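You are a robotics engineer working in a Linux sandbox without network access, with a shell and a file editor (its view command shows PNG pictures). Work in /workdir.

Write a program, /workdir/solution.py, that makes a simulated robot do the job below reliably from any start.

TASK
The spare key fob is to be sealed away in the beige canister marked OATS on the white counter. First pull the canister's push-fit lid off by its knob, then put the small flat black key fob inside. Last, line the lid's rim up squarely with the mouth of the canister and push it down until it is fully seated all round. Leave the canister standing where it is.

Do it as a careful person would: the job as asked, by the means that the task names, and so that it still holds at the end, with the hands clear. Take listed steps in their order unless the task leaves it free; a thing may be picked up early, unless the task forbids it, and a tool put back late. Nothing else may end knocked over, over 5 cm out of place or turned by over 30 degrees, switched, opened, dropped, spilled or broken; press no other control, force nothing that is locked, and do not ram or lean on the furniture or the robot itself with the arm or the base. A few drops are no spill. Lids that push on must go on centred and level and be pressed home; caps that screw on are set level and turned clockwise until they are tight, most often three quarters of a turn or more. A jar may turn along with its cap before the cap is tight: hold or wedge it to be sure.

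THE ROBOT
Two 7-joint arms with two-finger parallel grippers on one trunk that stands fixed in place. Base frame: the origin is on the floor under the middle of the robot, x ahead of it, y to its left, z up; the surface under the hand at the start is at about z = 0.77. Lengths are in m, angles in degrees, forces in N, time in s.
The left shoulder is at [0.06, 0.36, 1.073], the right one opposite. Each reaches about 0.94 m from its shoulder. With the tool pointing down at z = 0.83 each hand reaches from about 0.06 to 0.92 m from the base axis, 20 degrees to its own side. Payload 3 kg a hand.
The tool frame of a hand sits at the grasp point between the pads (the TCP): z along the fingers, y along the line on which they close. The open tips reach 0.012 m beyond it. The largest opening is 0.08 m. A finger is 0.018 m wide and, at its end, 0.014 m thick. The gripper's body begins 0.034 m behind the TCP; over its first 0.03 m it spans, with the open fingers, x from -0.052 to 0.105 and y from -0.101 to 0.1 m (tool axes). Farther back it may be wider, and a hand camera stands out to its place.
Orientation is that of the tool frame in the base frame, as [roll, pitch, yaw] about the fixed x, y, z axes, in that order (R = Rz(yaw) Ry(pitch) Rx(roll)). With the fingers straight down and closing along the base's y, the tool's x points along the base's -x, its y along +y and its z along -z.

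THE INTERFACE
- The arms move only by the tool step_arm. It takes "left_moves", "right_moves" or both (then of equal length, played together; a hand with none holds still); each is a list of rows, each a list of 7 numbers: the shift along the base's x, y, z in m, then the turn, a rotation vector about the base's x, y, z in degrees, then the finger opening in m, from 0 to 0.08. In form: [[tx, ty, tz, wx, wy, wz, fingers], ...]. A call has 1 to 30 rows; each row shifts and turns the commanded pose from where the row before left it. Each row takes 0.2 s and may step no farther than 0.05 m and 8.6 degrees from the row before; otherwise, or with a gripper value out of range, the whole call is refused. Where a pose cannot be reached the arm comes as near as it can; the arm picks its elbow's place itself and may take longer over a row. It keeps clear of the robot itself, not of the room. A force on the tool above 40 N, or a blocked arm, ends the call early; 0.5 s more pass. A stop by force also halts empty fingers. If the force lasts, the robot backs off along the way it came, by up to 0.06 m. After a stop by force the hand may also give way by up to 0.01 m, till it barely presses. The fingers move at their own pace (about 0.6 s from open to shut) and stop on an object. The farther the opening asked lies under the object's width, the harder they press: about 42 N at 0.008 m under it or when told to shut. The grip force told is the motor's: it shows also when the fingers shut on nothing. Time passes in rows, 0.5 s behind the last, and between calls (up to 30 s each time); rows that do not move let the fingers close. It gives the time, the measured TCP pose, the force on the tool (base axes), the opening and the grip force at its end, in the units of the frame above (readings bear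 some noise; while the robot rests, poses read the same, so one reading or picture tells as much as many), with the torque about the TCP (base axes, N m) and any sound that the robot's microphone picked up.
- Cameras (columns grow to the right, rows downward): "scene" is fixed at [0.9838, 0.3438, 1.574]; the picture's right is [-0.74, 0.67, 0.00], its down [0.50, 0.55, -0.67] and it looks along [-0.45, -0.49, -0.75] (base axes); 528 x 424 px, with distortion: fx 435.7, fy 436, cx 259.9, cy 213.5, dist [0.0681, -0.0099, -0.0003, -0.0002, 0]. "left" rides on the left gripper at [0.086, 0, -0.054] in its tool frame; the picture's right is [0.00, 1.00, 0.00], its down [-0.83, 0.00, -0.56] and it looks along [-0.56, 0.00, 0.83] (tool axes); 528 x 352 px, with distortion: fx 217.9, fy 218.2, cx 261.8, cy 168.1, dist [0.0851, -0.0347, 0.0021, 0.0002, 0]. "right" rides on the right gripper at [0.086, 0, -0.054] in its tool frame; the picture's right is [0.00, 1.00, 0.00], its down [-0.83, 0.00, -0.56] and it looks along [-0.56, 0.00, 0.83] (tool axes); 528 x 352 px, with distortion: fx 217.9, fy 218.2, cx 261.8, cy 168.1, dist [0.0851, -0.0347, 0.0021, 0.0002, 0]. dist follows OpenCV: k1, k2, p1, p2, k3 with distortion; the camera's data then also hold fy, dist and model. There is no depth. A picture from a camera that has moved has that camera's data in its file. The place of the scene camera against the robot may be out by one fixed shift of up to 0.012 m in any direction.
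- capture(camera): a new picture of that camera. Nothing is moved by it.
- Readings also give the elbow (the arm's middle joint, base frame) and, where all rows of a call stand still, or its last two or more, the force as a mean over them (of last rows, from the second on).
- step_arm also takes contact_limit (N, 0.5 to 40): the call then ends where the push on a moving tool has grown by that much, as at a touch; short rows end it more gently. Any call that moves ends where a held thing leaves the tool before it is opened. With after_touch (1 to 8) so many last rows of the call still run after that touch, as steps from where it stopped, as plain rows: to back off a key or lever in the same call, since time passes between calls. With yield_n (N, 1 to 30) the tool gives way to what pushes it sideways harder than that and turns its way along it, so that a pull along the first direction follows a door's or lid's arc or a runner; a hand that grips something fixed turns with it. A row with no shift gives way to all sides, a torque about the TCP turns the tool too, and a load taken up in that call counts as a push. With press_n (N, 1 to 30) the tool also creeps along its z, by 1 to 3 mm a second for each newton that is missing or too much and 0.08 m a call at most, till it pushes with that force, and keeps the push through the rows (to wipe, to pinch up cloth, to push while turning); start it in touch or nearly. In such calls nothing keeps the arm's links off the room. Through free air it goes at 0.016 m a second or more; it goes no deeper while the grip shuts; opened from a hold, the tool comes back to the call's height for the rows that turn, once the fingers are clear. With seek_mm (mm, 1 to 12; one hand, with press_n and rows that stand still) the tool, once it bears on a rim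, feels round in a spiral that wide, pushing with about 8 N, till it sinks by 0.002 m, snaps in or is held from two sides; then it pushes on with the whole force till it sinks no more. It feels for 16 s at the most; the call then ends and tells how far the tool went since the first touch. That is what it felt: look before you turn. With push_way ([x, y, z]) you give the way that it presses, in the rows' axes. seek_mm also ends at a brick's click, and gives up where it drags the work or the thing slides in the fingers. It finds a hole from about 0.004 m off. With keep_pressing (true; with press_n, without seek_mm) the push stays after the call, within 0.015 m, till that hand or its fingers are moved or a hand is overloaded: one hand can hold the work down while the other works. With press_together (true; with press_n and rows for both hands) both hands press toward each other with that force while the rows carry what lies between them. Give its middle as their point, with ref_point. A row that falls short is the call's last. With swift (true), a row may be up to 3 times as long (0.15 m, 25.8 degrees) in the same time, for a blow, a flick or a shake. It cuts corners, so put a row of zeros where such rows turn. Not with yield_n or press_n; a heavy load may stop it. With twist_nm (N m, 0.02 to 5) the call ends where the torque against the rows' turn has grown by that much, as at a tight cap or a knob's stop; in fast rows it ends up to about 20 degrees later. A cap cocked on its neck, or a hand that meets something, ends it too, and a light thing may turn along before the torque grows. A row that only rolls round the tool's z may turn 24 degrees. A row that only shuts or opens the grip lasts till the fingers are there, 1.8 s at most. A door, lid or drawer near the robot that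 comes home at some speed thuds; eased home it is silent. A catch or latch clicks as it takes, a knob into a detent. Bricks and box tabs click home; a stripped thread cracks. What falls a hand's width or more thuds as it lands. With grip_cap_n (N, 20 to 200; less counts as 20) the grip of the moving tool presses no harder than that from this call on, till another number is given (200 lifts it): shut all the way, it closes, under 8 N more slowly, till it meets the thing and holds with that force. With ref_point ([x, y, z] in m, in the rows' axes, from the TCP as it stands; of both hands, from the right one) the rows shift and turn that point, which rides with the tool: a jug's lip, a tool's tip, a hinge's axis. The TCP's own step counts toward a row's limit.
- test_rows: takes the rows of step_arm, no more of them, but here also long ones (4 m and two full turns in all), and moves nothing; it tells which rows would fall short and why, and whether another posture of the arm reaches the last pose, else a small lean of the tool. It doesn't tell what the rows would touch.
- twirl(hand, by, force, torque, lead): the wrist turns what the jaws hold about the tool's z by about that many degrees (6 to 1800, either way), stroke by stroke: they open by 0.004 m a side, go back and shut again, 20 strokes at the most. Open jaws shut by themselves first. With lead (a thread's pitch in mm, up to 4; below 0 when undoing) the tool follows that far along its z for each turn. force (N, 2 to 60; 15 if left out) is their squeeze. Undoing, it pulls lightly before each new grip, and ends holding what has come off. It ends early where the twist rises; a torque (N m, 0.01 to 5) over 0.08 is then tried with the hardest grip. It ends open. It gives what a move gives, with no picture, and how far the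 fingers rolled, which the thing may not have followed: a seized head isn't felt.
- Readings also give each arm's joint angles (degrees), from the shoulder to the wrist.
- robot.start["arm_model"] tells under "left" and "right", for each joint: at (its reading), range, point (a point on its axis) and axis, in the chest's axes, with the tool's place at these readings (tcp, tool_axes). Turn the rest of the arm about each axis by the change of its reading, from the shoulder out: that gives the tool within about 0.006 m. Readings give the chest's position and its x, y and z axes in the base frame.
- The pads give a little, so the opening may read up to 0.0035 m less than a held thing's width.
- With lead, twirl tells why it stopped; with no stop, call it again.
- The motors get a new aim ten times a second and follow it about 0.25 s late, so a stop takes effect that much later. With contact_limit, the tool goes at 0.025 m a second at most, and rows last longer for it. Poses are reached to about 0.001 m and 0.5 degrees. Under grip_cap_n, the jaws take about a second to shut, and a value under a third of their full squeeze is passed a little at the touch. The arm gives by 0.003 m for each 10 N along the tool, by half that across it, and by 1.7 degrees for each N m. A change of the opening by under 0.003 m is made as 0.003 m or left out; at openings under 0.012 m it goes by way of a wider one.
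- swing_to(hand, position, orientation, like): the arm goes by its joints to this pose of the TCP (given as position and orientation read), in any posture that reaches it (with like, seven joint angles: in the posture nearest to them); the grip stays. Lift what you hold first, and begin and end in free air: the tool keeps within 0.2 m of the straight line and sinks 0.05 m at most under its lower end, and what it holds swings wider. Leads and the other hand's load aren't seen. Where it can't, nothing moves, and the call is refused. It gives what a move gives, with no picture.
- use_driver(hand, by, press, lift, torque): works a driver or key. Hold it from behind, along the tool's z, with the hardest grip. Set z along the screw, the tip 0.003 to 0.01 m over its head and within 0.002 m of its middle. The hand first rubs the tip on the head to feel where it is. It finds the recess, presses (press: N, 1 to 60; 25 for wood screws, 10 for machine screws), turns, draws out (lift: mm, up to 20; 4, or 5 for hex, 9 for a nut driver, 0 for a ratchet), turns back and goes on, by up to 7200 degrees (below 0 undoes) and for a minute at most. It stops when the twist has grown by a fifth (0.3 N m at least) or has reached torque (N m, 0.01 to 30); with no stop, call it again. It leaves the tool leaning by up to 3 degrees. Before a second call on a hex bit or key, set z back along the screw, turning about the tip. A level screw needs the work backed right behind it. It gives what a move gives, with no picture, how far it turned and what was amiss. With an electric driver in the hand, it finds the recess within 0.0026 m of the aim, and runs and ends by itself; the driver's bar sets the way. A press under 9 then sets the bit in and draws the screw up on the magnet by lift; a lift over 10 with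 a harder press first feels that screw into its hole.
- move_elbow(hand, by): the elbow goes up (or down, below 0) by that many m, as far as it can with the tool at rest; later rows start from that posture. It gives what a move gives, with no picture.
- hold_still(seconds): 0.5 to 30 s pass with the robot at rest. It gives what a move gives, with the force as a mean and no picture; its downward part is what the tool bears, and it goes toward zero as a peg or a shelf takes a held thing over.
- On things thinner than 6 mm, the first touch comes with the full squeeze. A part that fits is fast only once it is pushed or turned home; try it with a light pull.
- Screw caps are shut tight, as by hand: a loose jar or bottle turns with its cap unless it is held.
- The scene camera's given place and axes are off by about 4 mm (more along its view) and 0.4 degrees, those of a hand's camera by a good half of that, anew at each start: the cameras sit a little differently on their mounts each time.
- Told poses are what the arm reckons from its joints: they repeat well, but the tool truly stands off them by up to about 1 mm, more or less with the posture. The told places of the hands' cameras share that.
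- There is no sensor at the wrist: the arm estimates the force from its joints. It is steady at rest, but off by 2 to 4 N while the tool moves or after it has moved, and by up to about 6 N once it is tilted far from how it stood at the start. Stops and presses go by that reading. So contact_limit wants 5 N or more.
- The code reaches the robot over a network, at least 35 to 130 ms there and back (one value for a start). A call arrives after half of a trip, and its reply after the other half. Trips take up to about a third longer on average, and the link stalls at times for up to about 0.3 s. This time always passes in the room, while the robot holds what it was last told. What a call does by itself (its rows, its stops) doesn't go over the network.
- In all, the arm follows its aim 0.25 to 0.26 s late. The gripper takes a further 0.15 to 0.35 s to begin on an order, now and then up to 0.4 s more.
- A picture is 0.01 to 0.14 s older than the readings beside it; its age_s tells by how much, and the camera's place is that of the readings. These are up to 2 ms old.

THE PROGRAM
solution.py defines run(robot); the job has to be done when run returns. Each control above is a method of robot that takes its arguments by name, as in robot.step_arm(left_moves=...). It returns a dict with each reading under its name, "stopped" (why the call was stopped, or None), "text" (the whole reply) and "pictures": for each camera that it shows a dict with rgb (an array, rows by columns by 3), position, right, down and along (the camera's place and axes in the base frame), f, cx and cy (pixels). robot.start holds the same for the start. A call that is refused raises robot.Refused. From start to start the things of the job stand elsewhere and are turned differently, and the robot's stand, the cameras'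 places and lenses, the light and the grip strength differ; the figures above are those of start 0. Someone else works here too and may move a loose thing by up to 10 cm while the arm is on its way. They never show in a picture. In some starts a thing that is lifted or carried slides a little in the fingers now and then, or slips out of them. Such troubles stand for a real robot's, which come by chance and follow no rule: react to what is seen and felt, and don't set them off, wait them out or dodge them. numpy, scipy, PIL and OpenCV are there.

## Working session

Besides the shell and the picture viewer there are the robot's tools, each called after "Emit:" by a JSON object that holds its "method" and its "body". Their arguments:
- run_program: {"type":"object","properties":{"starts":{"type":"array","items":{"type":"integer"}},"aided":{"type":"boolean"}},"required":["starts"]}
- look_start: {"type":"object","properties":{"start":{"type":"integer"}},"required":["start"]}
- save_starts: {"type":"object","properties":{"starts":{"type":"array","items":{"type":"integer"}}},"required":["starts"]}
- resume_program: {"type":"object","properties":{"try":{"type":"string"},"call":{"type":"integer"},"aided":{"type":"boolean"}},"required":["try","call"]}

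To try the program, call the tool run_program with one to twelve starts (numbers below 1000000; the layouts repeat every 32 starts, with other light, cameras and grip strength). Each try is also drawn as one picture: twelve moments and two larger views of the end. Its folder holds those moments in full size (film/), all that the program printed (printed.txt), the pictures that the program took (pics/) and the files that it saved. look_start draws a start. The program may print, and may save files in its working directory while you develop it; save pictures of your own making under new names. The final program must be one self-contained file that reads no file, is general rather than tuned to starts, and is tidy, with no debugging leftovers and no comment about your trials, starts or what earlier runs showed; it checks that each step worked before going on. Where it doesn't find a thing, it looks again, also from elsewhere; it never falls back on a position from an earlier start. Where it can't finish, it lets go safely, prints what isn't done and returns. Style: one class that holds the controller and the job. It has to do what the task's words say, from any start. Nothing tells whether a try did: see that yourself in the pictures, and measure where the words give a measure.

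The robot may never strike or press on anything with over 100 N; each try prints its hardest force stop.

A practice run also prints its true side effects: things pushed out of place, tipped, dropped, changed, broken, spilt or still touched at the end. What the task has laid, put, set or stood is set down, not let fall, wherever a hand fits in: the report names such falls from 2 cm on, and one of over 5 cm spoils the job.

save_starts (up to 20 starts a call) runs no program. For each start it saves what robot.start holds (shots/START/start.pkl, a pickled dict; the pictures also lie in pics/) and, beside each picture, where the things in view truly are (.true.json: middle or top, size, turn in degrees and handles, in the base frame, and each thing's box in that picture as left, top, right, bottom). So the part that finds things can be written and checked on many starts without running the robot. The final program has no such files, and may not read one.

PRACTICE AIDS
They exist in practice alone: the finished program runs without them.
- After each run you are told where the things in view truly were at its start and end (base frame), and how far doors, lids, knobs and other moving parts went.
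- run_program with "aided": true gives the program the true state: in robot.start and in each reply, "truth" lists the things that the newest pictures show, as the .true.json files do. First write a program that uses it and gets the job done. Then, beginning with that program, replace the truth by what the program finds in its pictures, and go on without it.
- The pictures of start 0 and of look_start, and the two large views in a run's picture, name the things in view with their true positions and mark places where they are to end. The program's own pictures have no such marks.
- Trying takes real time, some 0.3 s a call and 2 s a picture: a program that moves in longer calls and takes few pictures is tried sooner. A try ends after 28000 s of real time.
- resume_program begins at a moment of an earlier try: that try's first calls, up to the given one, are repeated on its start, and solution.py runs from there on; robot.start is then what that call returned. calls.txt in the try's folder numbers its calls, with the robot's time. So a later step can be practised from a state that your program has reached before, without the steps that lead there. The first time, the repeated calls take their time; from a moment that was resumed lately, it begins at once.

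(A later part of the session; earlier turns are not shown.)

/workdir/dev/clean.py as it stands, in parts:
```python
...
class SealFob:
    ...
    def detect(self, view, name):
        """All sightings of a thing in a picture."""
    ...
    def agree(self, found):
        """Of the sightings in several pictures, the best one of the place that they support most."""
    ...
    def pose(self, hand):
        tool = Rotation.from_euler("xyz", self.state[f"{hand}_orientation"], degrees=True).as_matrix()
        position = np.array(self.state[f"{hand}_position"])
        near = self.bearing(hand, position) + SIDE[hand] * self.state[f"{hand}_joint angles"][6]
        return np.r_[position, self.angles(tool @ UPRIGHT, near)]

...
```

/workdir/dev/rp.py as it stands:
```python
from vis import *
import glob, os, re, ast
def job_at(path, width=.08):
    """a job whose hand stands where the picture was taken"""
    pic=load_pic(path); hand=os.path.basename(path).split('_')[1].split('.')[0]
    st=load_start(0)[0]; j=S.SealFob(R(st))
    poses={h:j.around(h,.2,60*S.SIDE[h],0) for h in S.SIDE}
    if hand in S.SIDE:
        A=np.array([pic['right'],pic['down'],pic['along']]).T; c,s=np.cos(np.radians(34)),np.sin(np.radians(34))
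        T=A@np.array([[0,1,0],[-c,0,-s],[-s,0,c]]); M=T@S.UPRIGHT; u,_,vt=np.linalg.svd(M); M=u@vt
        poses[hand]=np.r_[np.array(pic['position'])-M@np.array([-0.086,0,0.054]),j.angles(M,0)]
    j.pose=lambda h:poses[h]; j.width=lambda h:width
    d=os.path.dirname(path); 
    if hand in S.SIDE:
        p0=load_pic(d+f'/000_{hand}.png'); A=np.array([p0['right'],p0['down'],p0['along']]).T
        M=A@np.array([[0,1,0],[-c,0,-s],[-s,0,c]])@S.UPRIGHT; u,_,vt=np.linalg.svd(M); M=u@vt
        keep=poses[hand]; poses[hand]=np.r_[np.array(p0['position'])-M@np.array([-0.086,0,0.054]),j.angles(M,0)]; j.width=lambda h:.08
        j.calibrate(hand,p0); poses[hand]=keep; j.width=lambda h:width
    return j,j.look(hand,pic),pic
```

Emit:
{"method": "run_program", "body": {"starts": [212,213,214,215,216,217,218,219,220,221,222,223], "aided": false}}

```text
start 212: the program ran to its end; ended at 181 s after 107 calls; force stops 0; side effects: none; picture: runs/022_start212/film.png
truly, at the start (base frame, m): canister middle [0.781, -0.105, 0.837], turned -143.0 degrees; key fob middle [0.875, 0.079, 0.776], turned -100.0 degrees; lid middle [0.781, -0.105, 0.913], turned -143.0 degrees
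truly, at the end (base frame, m): canister middle [0.781, -0.105, 0.837], turned -143.0 degrees; key fob middle [0.786, -0.107, 0.78], turned -38.0 degrees; plant stake middle [0.544, -0.29, 0.772], turned -132.0 degrees
truly, parts that move: litter bin lid turns from 0 (shut) to 80 (open) degrees: -0 at the start, -0 to -0 on the way, -0 at the end
Done: the fob is in the canister and the lid is pressed home.

start 213: the program ran to its end; ended at 141 s after 91 calls; force stops 0; side effects: none; picture: runs/022_start213/film.png
truly, at the start (base frame, m): canister middle [0.769, -0.068, 0.837], turned -146.0 degrees; key fob middle [0.901, 0.123, 0.776], turned -161.0 degrees
truly, at the end (base frame, m): canister middle [0.768, -0.069, 0.837], turned -146.0 degrees; key fob middle [0.764, -0.07, 0.78], turned -55.0 degrees
truly, parts that move: litter bin lid turns from 0 (shut) to 80 (open) degrees: -0 at the start, -0 to -0 on the way, -0 at the end
Done: the fob is in the canister and the lid is pressed home.

start 214: the program ran to its end; ended at 180 s after 108 calls; force stops 0; side effects: none; picture: runs/022_start214/film.png
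truly, at the start (base frame, m): canister middle [0.679, -0.122, 0.837], turned -139.0 degrees; key fob middle [0.749, -0.018, 0.776], turned -144.0 degrees; plant stake middle [0.509, -0.325, 0.772], turned -132.0 degrees; lid middle [0.679, -0.122, 0.913], turned -139.0 degrees; power bank middle [0.608, -0.417, 0.778], turned -133.0 degrees; paper towel roll middle [0.898, -0.276, 0.918], turned -135.0 degrees; trash bag box middle [0.739, -0.598, 0.842], turned -139.0 degrees
truly, at the end (base frame, m): canister middle [0.68, -0.121, 0.837], turned -139.0 degrees; key fob middle [0.68, -0.122, 0.78], turned 161.0 degrees; lid middle [0.68, -0.121, 0.912], turned -139.0 degrees; plant stake middle [0.509, -0.325, 0.772], turned -132.0 degrees; power bank middle [0.608, -0.417, 0.778], turned -133.0 degrees
truly, parts that move: litter bin lid turns from 0 (shut) to 80 (open) degrees: -0 at the start, -0 to -0 on the way, -0 at the end; litter bin clasp turns from 0 (shut) to 80 (open) degrees: -0 at the start, -0 to -0 on the way, -0 at the end
Done: the fob is in the canister and the lid is pressed home.

start 215: the program ran to its end; ended at 127 s after 90 calls; force stops 0; side effects: none; picture: runs/022_start215/film.png
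truly, at the start (base frame, m): canister middle [0.792, -0.089, 0.837], turned -22.0 degrees; key fob middle [0.771, 0.083, 0.776], turned -114.0 degrees; lid middle [0.792, -0.089, 0.913], turned -22.0 degrees; plant stake middle [0.58, -0.255, 0.772], turned -132.0 degrees
truly, at the end (base frame, m): canister middle [0.793, -0.089, 0.837], turned -21.0 degrees; key fob middle [0.79, -0.092, 0.78], turned 173.0 degrees
truly, parts that move: litter bin lid turns from 0 (shut) to 80 (open) degrees: -0 at the start, -0 to -0 on the way, -0 at the end
Done: the fob is in the canister and the lid is pressed home.

start 216: the program ran to its end; ended at 178 s after 107 calls; force stops 0; side effects: none; picture: runs/022_start216/film.png
truly, at the start (base frame, m): canister middle [0.753, -0.169, 0.837], turned -47.0 degrees; key fob middle [0.845, 0.012, 0.776], turned 45.0 degrees; plant stake middle [0.509, -0.325, 0.772], turned -132.0 degrees; power bank middle [0.608, -0.417, 0.778], turned -133.0 degrees; lid middle [0.753, -0.169, 0.913], turned -47.0 degrees
truly, at the end (base frame, m): canister middle [0.753, -0.169, 0.837], turned -47.0 degrees; key fob middle [0.752, -0.167, 0.78], turned -13.0 degrees; plant stake middle [0.509, -0.325, 0.772], turned -132.0 degrees; lid middle [0.753, -0.169, 0.913], turned -47.0 degrees; power bank middle [0.608, -0.417, 0.778], turned -133.0 degrees
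truly, parts that move: litter bin lid turns from 0 (shut) to 80 (open) degrees: -0 at the start, -0 to -0 on the way, -0 at the end
Done: the fob is in the canister and the lid is pressed home.

start 217: the program ran to its end; ended at 130 s after 91 calls; force stops 0; side effects: none; picture: runs/022_start217/film.png
truly, at the start (base frame, m): canister middle [0.699, -0.024, 0.837], turned -123.0 degrees; key fob middle [0.82, 0.185, 0.776], turned -75.0 degrees; lid middle [0.699, -0.024, 0.913], turned -123.0 degrees; paper towel roll middle [0.898, -0.205, 0.918], turned -135.0 degrees; plant stake middle [0.509, -0.254, 0.772], turned -132.0 degrees; power bank middle [0.608, -0.346, 0.778], turned -133.0 degrees; paper towel stand middle [0.898, -0.205, 0.95], turned -95.0 degrees
truly, at the end (base frame, m): canister middle [0.699, -0.024, 0.837], turned -123.0 degrees; key fob middle [0.697, -0.023, 0.78], turned -43.0 degrees; power bank middle [0.608, -0.346, 0.778], turned -133.0 degrees; plant stake middle [0.509, -0.254, 0.772], turned -132.0 degrees
truly, parts that move: litter bin lid turns from 0 (shut) to 80 (open) degrees: -0 at the start, -0 to -0 on the way, -0 at the end; litter bin clasp turns from 0 (shut) to 80 (open) degrees: -0 at the start, -0 to -0 on the way, -0 at the end
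Done: the fob is in the canister and the lid is pressed home.

start 218: the program ran to its end; ended at 131 s after 96 calls; force stops 0; side effects: none; picture: runs/022_start218/film.png
truly, at the start (base frame, m): canister middle [0.82, -0.004, 0.837], turned -33.0 degrees; key fob middle [0.762, 0.107, 0.776], turned -16.0 degrees; lid middle [0.82, -0.004, 0.913], turned -33.0 degrees
truly, at the end (base frame, m): canister middle [0.82, -0.003, 0.837], turned -33.0 degrees
truly, parts that move: litter bin lid turns from 0 (shut) to 80 (open) degrees: -0 at the start, -0 to -0 on the way, -0 at the end
Done: the fob is in the canister and the lid is pressed home.

start 219: the program ran to its end; ended at 412 s after 208 calls; force stops 0; side effects: none; picture: runs/022_start219/film.png
truly, at the start (base frame, m): canister middle [0.759, -0.133, 0.837], turned -130.0 degrees; key fob middle [0.905, 0.135, 0.776], turned 28.0 degrees; plant stake middle [0.545, -0.29, 0.772], turned -132.0 degrees; lid middle [0.759, -0.133, 0.913], turned -130.0 degrees
truly, at the end (base frame, m): canister middle [0.759, -0.133, 0.837], turned -130.0 degrees; key fob middle [0.898, -0.021, 0.776], turned 90.0 degrees; plant stake middle [0.545, -0.29, 0.772], turned -132.0 degrees
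truly, parts that move: litter bin lid turns from 0 (shut) to 80 (open) degrees: -0 at the start, -0 to -0 on the way, -0 at the end; litter bin clasp turns from 0 (shut) to 80 (open) degrees: -0 at the start, -0 to -0 on the way, -0 at the end
Trouble: the fob slipped from the fingers.
Trouble: there is no clear way to reach the fob.
Trouble: the left hand fell short.
Trouble: the left hand fell short.
Trouble: there is no clear way to reach the fob.
Trouble: there is no clear way to reach the fob.
Trouble: there is no clear way to reach the fob.
Trouble: there is no clear way to reach the fob.
Trouble: there is no clear way to reach the fob.
Trouble: there is no clear way to reach the fob.
Trouble: there is no clear way to reach the fob.
Trouble: there is no clear way to reach the fob.
Not done: the fob is not in the canister; the lid is not pressed home.

start 220: the program ran to its end; ended at 142 s after 91 calls; force stops 0; side effects: none; picture: runs/022_start220/film.png
truly, at the start (base frame, m): canister middle [0.61, -0.084, 0.837], turned -144.0 degrees; key fob middle [0.798, 0.179, 0.776], turned 165.0 degrees; lid middle [0.61, -0.084, 0.913], turned -144.0 degrees; paper towel roll middle [0.898, -0.205, 0.918], turned -135.0 degrees; power bank middle [0.608, -0.346, 0.778], turned -133.0 degrees; paper towel stand middle [0.898, -0.205, 0.95], turned -95.0 degrees; plant stake middle [0.509, -0.255, 0.772], turned -132.0 degrees
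truly, at the end (base frame, m): canister middle [0.609, -0.084, 0.837], turned -144.0 degrees; lid middle [0.609, -0.084, 0.912], turned -128.0 degrees; power bank middle [0.608, -0.346, 0.778], turned -133.0 degrees; plant stake middle [0.509, -0.255, 0.772], turned -132.0 degrees
truly, parts that move: litter bin lid turns from 0 (shut) to 80 (open) degrees: -0 at the start, -0 to -0 on the way, -0 at the end; litter bin clasp turns from 0 (shut) to 80 (open) degrees: -0 at the start, -0 to -0 on the way, -0 at the end
Done: the fob is in the canister and the lid is pressed home.

start 221: the program ran to its end; ended at 160 s after 104 calls; force stops 0; side effects: none; picture: runs/022_start221/film.png
truly, at the start (base frame, m): canister middle [0.689, -0.01, 0.837], turned -2.0 degrees; key fob middle [0.776, 0.165, 0.776], turned 160.0 degrees; lid middle [0.689, -0.01, 0.913], turned -2.0 degrees; plant stake middle [0.509, -0.254, 0.772], turned -132.0 degrees; paper towel roll middle [0.898, -0.205, 0.918], turned -135.0 degrees; power bank middle [0.608, -0.346, 0.778], turned -133.0 degrees
truly, at the end (base frame, m): canister middle [0.69, -0.01, 0.837], turned -2.0 degrees; key fob middle [0.689, -0.009, 0.78], turned 166.0 degrees; power bank middle [0.608, -0.346, 0.778], turned -133.0 degrees; plant stake middle [0.509, -0.254, 0.772], turned -132.0 degrees
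truly, parts that move: litter bin lid turns from 0 (shut) to 80 (open) degrees: -0 at the start, -0 to -0 on the way, -0 at the end; litter bin clasp turns from 0 (shut) to 80 (open) degrees: -0 at the start, -0 to -0 on the way, -0 at the end
Trouble: the lid slipped from the fingers.
Done: the fob is in the canister and the lid is pressed home.

start 222: the program ran to its end; ended at 137 s after 92 calls; force stops 0; side effects: none; picture: runs/022_start222/film.png
truly, at the start (base frame, m): canister middle [0.675, -0.178, 0.837], turned 32.0 degrees; key fob middle [0.829, 0.13, 0.776], turned 168.0 degrees; lid middle [0.675, -0.178, 0.913], turned 32.0 degrees; plant stake middle [0.545, -0.29, 0.772], turned -132.0 degrees; power bank middle [0.644, -0.382, 0.778], turned -133.0 degrees
truly, at the end (base frame, m): canister middle [0.675, -0.178, 0.837], turned 32.0 degrees; key fob middle [0.677, -0.179, 0.78], turned 78.0 degrees; lid middle [0.675, -0.178, 0.912], turned 32.0 degrees; plant stake middle [0.545, -0.29, 0.772], turned -132.0 degrees
truly, parts that move: litter bin lid turns from 0 (shut) to 80 (open) degrees: -0 at the start, -0 to -0 on the way, -0 at the end; litter bin clasp turns from 0 (shut) to 80 (open) degrees: -0 at the start, -0 to -0 on the way, -0 at the end
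Done: the fob is in the canister and the lid is pressed home.

start 223: the program ran to its end; ended at 129 s after 86 calls; force stops 0; side effects: none; picture: runs/022_start223/film.png
truly, at the start (base frame, m): canister middle [0.646, -0.213, 0.837], turned -28.0 degrees; key fob middle [0.676, -0.004, 0.776], turned -77.0 degrees; lid middle [0.646, -0.213, 0.913], turned -28.0 degrees; plant stake middle [0.509, -0.325, 0.772], turned -132.0 degrees; power bank middle [0.608, -0.417, 0.778], turned -133.0 degrees; trash bag box middle [0.739, -0.597, 0.842], turned -139.0 degrees
truly, at the end (base frame, m): canister middle [0.648, -0.213, 0.837], turned -28.0 degrees; key fob middle [0.648, -0.214, 0.78], turned -164.0 degrees; lid middle [0.648, -0.213, 0.912], turned -26.0 degrees; plant stake middle [0.509, -0.325, 0.772], turned -132.0 degrees; power bank middle [0.608, -0.417, 0.778], turned -133.0 degrees
truly, parts that move: litter bin lid turns from 0 (shut) to 80 (open) degrees: -0 at the start, -0 to -0 on the way, -0 at the end
Done: the fob is in the canister and the lid is pressed home.
```

```bash
cd /workdir/dev; cat > trace.py <<'EOF'
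from rp import *
import sys
d=sys.argv[1]
for p in sorted(glob.glob(d+'/pics/*.png'))[:int(sys.argv[2])]:
    j,view,pic=job_at(p); j.things['canister']=np.r_[.759,-.133,S.RIM,0,0,0]
    g=j.agree([j.detect(view,'fob')]); h=view.camera
    print(os.path.basename(p)[:-4], 'hand',j.pose(h).round(3)[:3],j.pose(h).round()[3:] ,end=' ') if h in S.SIDE else print(os.path.basename(p)[:-4],end=' ')
    print('fob',g.pose[[0,1,3]].round(3),round(g.score)) if g else print('-')
EOF
python trace.py /workdir/runs/022_start219 60 | tail -48
```

```text
054_right hand [ 0.48 -0.36  1.2 ] [25. -0. -0.] fob [  0.72   0.18 120.17] 22
056_left hand [0.48 0.36 1.2 ] [-25.   0.   0.] fob [ 0.9  -0.02 85.15] 52
060_right hand [ 0.71 -0.11  1.  ] [158.  -8.   0.] -
061_right hand [ 0.71 -0.11  1.  ] [158.  -8.   0.] -
062_left hand [0.48 0.36 1.2 ] [-25.   0.   0.] fob [ 0.9  -0.02 88.9 ] 51
063_scene -
067_left hand [0.66 0.2  1.2 ] [-15.   0.  -0.] fob [ 0.9  -0.02 88.78] 65
071_right hand [ 0.48 -0.36  1.2 ] [25.  0. -0.] -
072_right hand [ 0.48 -0.36  1.2 ] [25.  0. -0.] -
076_right hand [ 0.71 -0.11  1.  ] [148.  -8.  -0.] fob [ 0.9  -0.02 89.43] 111
077_right hand [ 0.71 -0.11  1.  ] [148.  -8.  -0.] fob [ 0.9  -0.02 89.84] 145
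092_right hand [ 0.48 -0.36  1.2 ] [25.  0.  0.] -
093_right hand [ 0.48 -0.36  1.2 ] [25.  0. -0.] -
094_left hand [0.48 0.36 1.2 ] [-25.   0.  -0.] fob [ 0.9  -0.02 89.29] 51
098_right hand [ 0.71 -0.1   1.  ] [148.  -8.  -0.] fob [ 0.9  -0.02 89.7 ] 130
099_right hand [ 0.71 -0.1   1.  ] [148.  -8.  -0.] fob [ 0.9  -0.02 89.73] 127
113_right hand [ 0.48 -0.36  1.2 ] [25.  0.  0.] -
114_right hand [ 0.48 -0.36  1.2 ] [25.  0.  0.] -
115_left hand [0.48 0.36 1.2 ] [-25.   0.   0.] fob [ 0.9  -0.02 86.23] 52
118_right hand [ 0.71 -0.11  1.  ] [148.  -8.  -0.] fob [ 0.9  -0.02 89.31] 134
119_right hand [ 0.71 -0.11  1.  ] [148.  -8.  -0.] fob [ 0.9  -0.02 89.73] 131
123_right hand [ 0.48 -0.36  1.2 ] [25.  0. -0.] -
124_right hand [ 0.48 -0.36  1.2 ] [25.  0. -0.] -
125_left hand [0.48 0.36 1.2 ] [-25.   0.   0.] fob [ 0.9  -0.02 85.11] 52
131_right hand [ 0.71 -0.12  1.  ] [158.  -8.   0.] -
132_right hand [ 0.71 -0.12  1.  ] [158.  -8.   0.] fob [ 0.91 -0.01 -0.15] 38
133_left hand [0.48 0.36 1.2 ] [-25.   0.   0.] fob [ 0.9  -0.02 85.53] 52
134_scene -
137_left hand [0.66 0.2  1.2 ] [-15.   0.  -0.] fob [ 0.9  -0.02 88.95] 65
142_right hand [ 0.48 -0.36  1.2 ] [25.  0. -0.] -
143_right hand [ 0.48 -0.36  1.2 ] [25.  0. -0.] -
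144_left hand [0.48 0.36 1.2 ] [-25.   1.   0.] fob [ 0.9  -0.02 84.58] 52
147_right hand [ 0.71 -0.12  1.  ] [158.  -8.   0.] fob [ 0.91 -0.01 -0.18] 35
148_right hand [ 0.71 -0.12  1.  ] [158.  -8.   0.] fob [ 0.91 -0.01 -0.08] 36
149_left hand [0.48 0.36 1.2 ] [-25.   1.   0.] fob [ 0.9  -0.02 88.26] 51
150_scene -
153_left hand [0.66 0.2  1.2 ] [-15.  -0.  -0.] fob [ 0.9  -0.02 88.7 ] 65
158_right hand [ 0.48 -0.36  1.2 ] [25.  0. -0.] -
159_right hand [ 0.48 -0.36  1.2 ] [25.  0. -0.] -
160_left hand [0.48 0.36 1.2 ] [-25.   0.   0.] fob [ 0.9  -0.02 88.61] 51
163_right hand [ 0.71 -0.11  1.  ] [158.  -8.   0.] -
164_right hand [ 0.71 -0.11  1.  ] [158.  -8.   0.] -
165_left hand [0.48 0.36 1.2 ] [-25.   0.   0.] fob [ 0.9  -0.02 85.88] 52
166_scene -
169_left hand [0.66 0.2  1.2 ] [-15.   0.  -0.] fob [ 0.9  -0.02 88.99] 65
174_right hand [ 0.48 -0.36  1.2 ] [25.  0.  0.] -
175_right hand [ 0.48 -0.36  1.2 ] [25.  0.  0.] -
176_left hand [0.48 0.36 1.2 ] [-25.   0.   0.] fob [ 0.9  -0.02 85.37] 52
```

View /workdir/runs/022_start219/film.png

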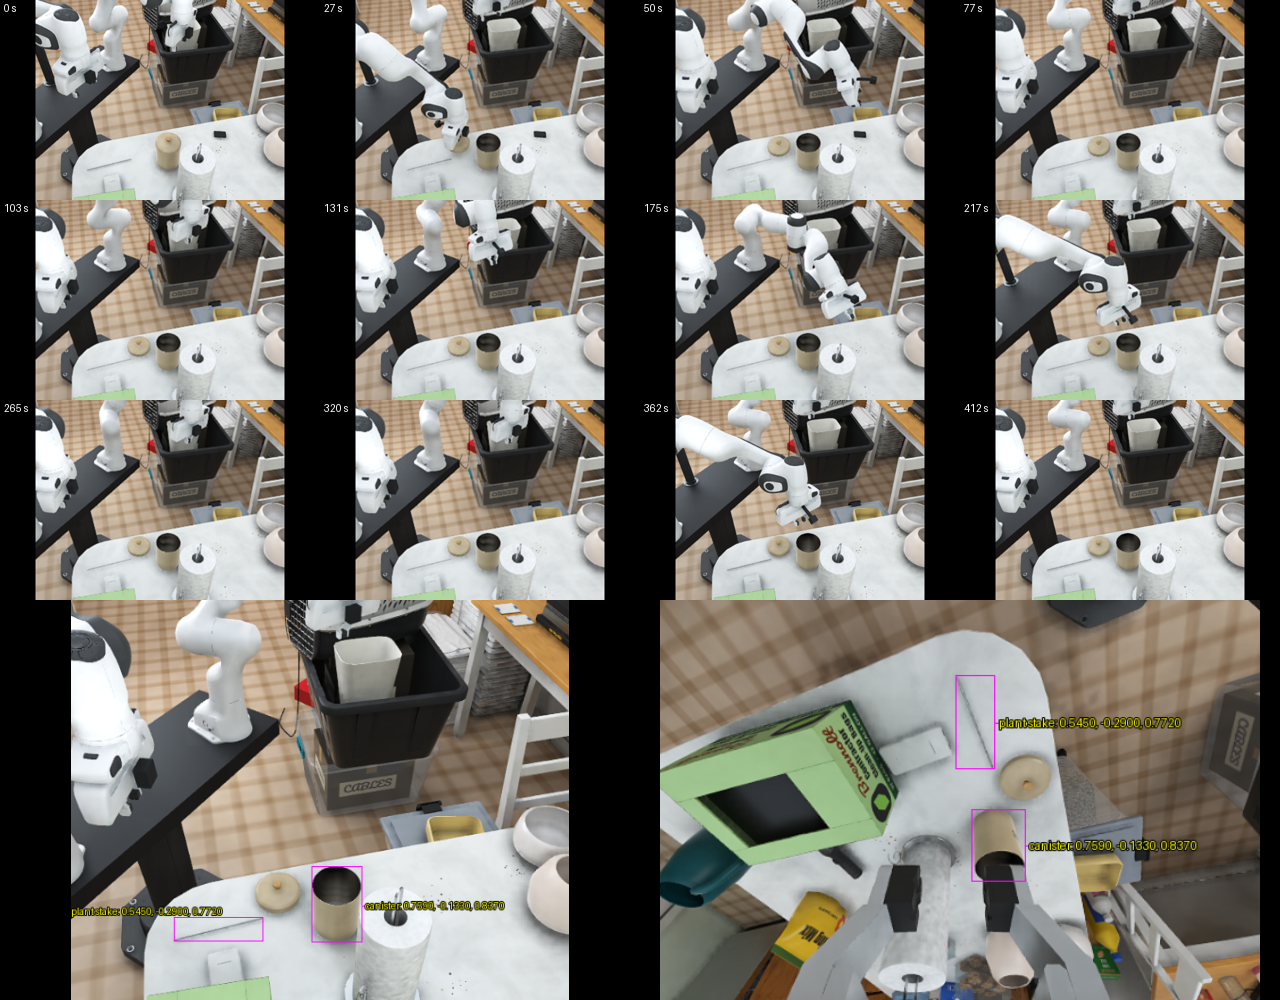

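```bash
cd /workdir; md5sum solution.py dev/final_v1.py dev/clean.py; cat runs/022_start219/printed.txt; head -120 runs/022_start219/calls.txt | cut -c1-200
```

```text
4cab4f60b1afbe3e74a6ec35d7beb6bd  solution.py
4cab4f60b1afbe3e74a6ec35d7beb6bd  dev/final_v1.py
4cab4f60b1afbe3e74a6ec35d7beb6bd  dev/clean.py
Trouble: the fob slipped from the fingers.
Trouble: there is no clear way to reach the fob.
Trouble: the left hand fell short.
Trouble: the left hand fell short.
Trouble: there is no clear way to reach the fob.
Trouble: there is no clear way to reach the fob.
Trouble: there is no clear way to reach the fob.
Trouble: there is no clear way to reach the fob.
Trouble: there is no clear way to reach the fob.
Trouble: there is no clear way to reach the fob.
Trouble: there is no clear way to reach the fob.
Trouble: there is no clear way to reach the fob.
Not done: the fob is not in the canister; the lid is not pressed home.
1 3.5 s step_arm
2 3.5 s test_rows
3 6.5 s step_arm
4 7.2 s step_arm
5 7.2 s capture
6 9.0 s step_arm
7 9.0 s capture
8 11.2 s step_arm
9 11.2 s capture
10 12.2 s step_arm
11 12.9 s step_arm
12 14.8 s step_arm
13 16.3 s step_arm
14 17.4 s step_arm
15 17.5 s capture
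16 17.8 s test_rows
17 19.9 s step_arm
18 26.5 s step_arm
19 27.9 s step_arm
20 29.4 s step_arm
21 30.7 s step_arm
22 31.8 s step_arm
23 34.2 s step_arm
24 34.2 s capture
25 43.1 s step_arm
26 43.1 s test_rows
27 49.7 s step_arm
28 51.0 s step_arm
29 51.0 s capture
30 57.8 s step_arm
31 59.5 s step_arm
32 59.5 s capture
33 61.2 s step_arm
34 61.2 s capture
35 62.5 s step_arm
36 63.8 s step_arm
37 65.6 s step_arm
38 68.1 s step_arm
39 68.2 s test_rows
40 71.7 s step_arm
41 73.3 s hold_still
42 76.6 s step_arm
43 76.7 s capture
44 77.0 s capture
45 77.1 s capture
46 77.3 s test_rows
47 83.8 s step_arm
48 83.9 s capture
49 84.0 s capture
50 84.2 s capture
51 84.4 s capture
52 91.1 s step_arm
53 93.0 s step_arm
54 93.1 s capture
55 102.9 s hold_still
56 104.9 s step_arm
57 104.9 s capture
58 105.2 s capture
59 105.4 s test_rows
60 111.0 s step_arm
61 111.0 s capture
62 111.2 s capture
63 123.8 s step_arm
64 124.6 s step_arm
65 124.6 s test_rows
66 131.2 s step_arm
67 133.5 s step_arm
68 134.3 s step_arm
69 135.0 s step_arm
70 135.8 s step_arm
71 137.3 s hold_still
72 143.8 s step_arm
73 145.8 s step_arm
74 145.8 s capture
75 146.2 s capture
76 146.4 s capture
77 146.6 s test_rows
78 152.6 s step_arm
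79 152.7 s capture
80 152.8 s capture
81 166.4 s step_arm
82 166.5 s test_rows
83 173.0 s step_arm
84 175.2 s step_arm
85 175.9 s step_arm
86 176.7 s step_arm
87 177.4 s step_arm
88 179.0 s hold_still
89 185.5 s step_arm
90 187.5 s step_arm
91 187.5 s capture
92 187.8 s capture
93 187.9 s capture
94 188.2 s test_rows
95 193.7 s step_arm
96 193.8 s capture
97 194.0 s capture
98 204.6 s hold_still
99 210.3 s step_arm
100 210.3 s capture
101 210.6 s capture
102 210.8 s capture
103 211.0 s test_rows
104 217.5 s step_arm
105 219.0 s step_arm
106 219.7 s step_arm
107 219.8 s capture
108 219.9 s capture
109 220.1 s capture
110 220.3 s capture
111 226.3 s step_arm
112 228.4 s step_arm
113 228.5 s capture
114 235.9 s test_rows
115 237.4 s hold_still
116 240.1 s step_arm
117 240.2 s capture
118 240.4 s capture
119 240.6 s capture
120 240.8 s test_rows
```

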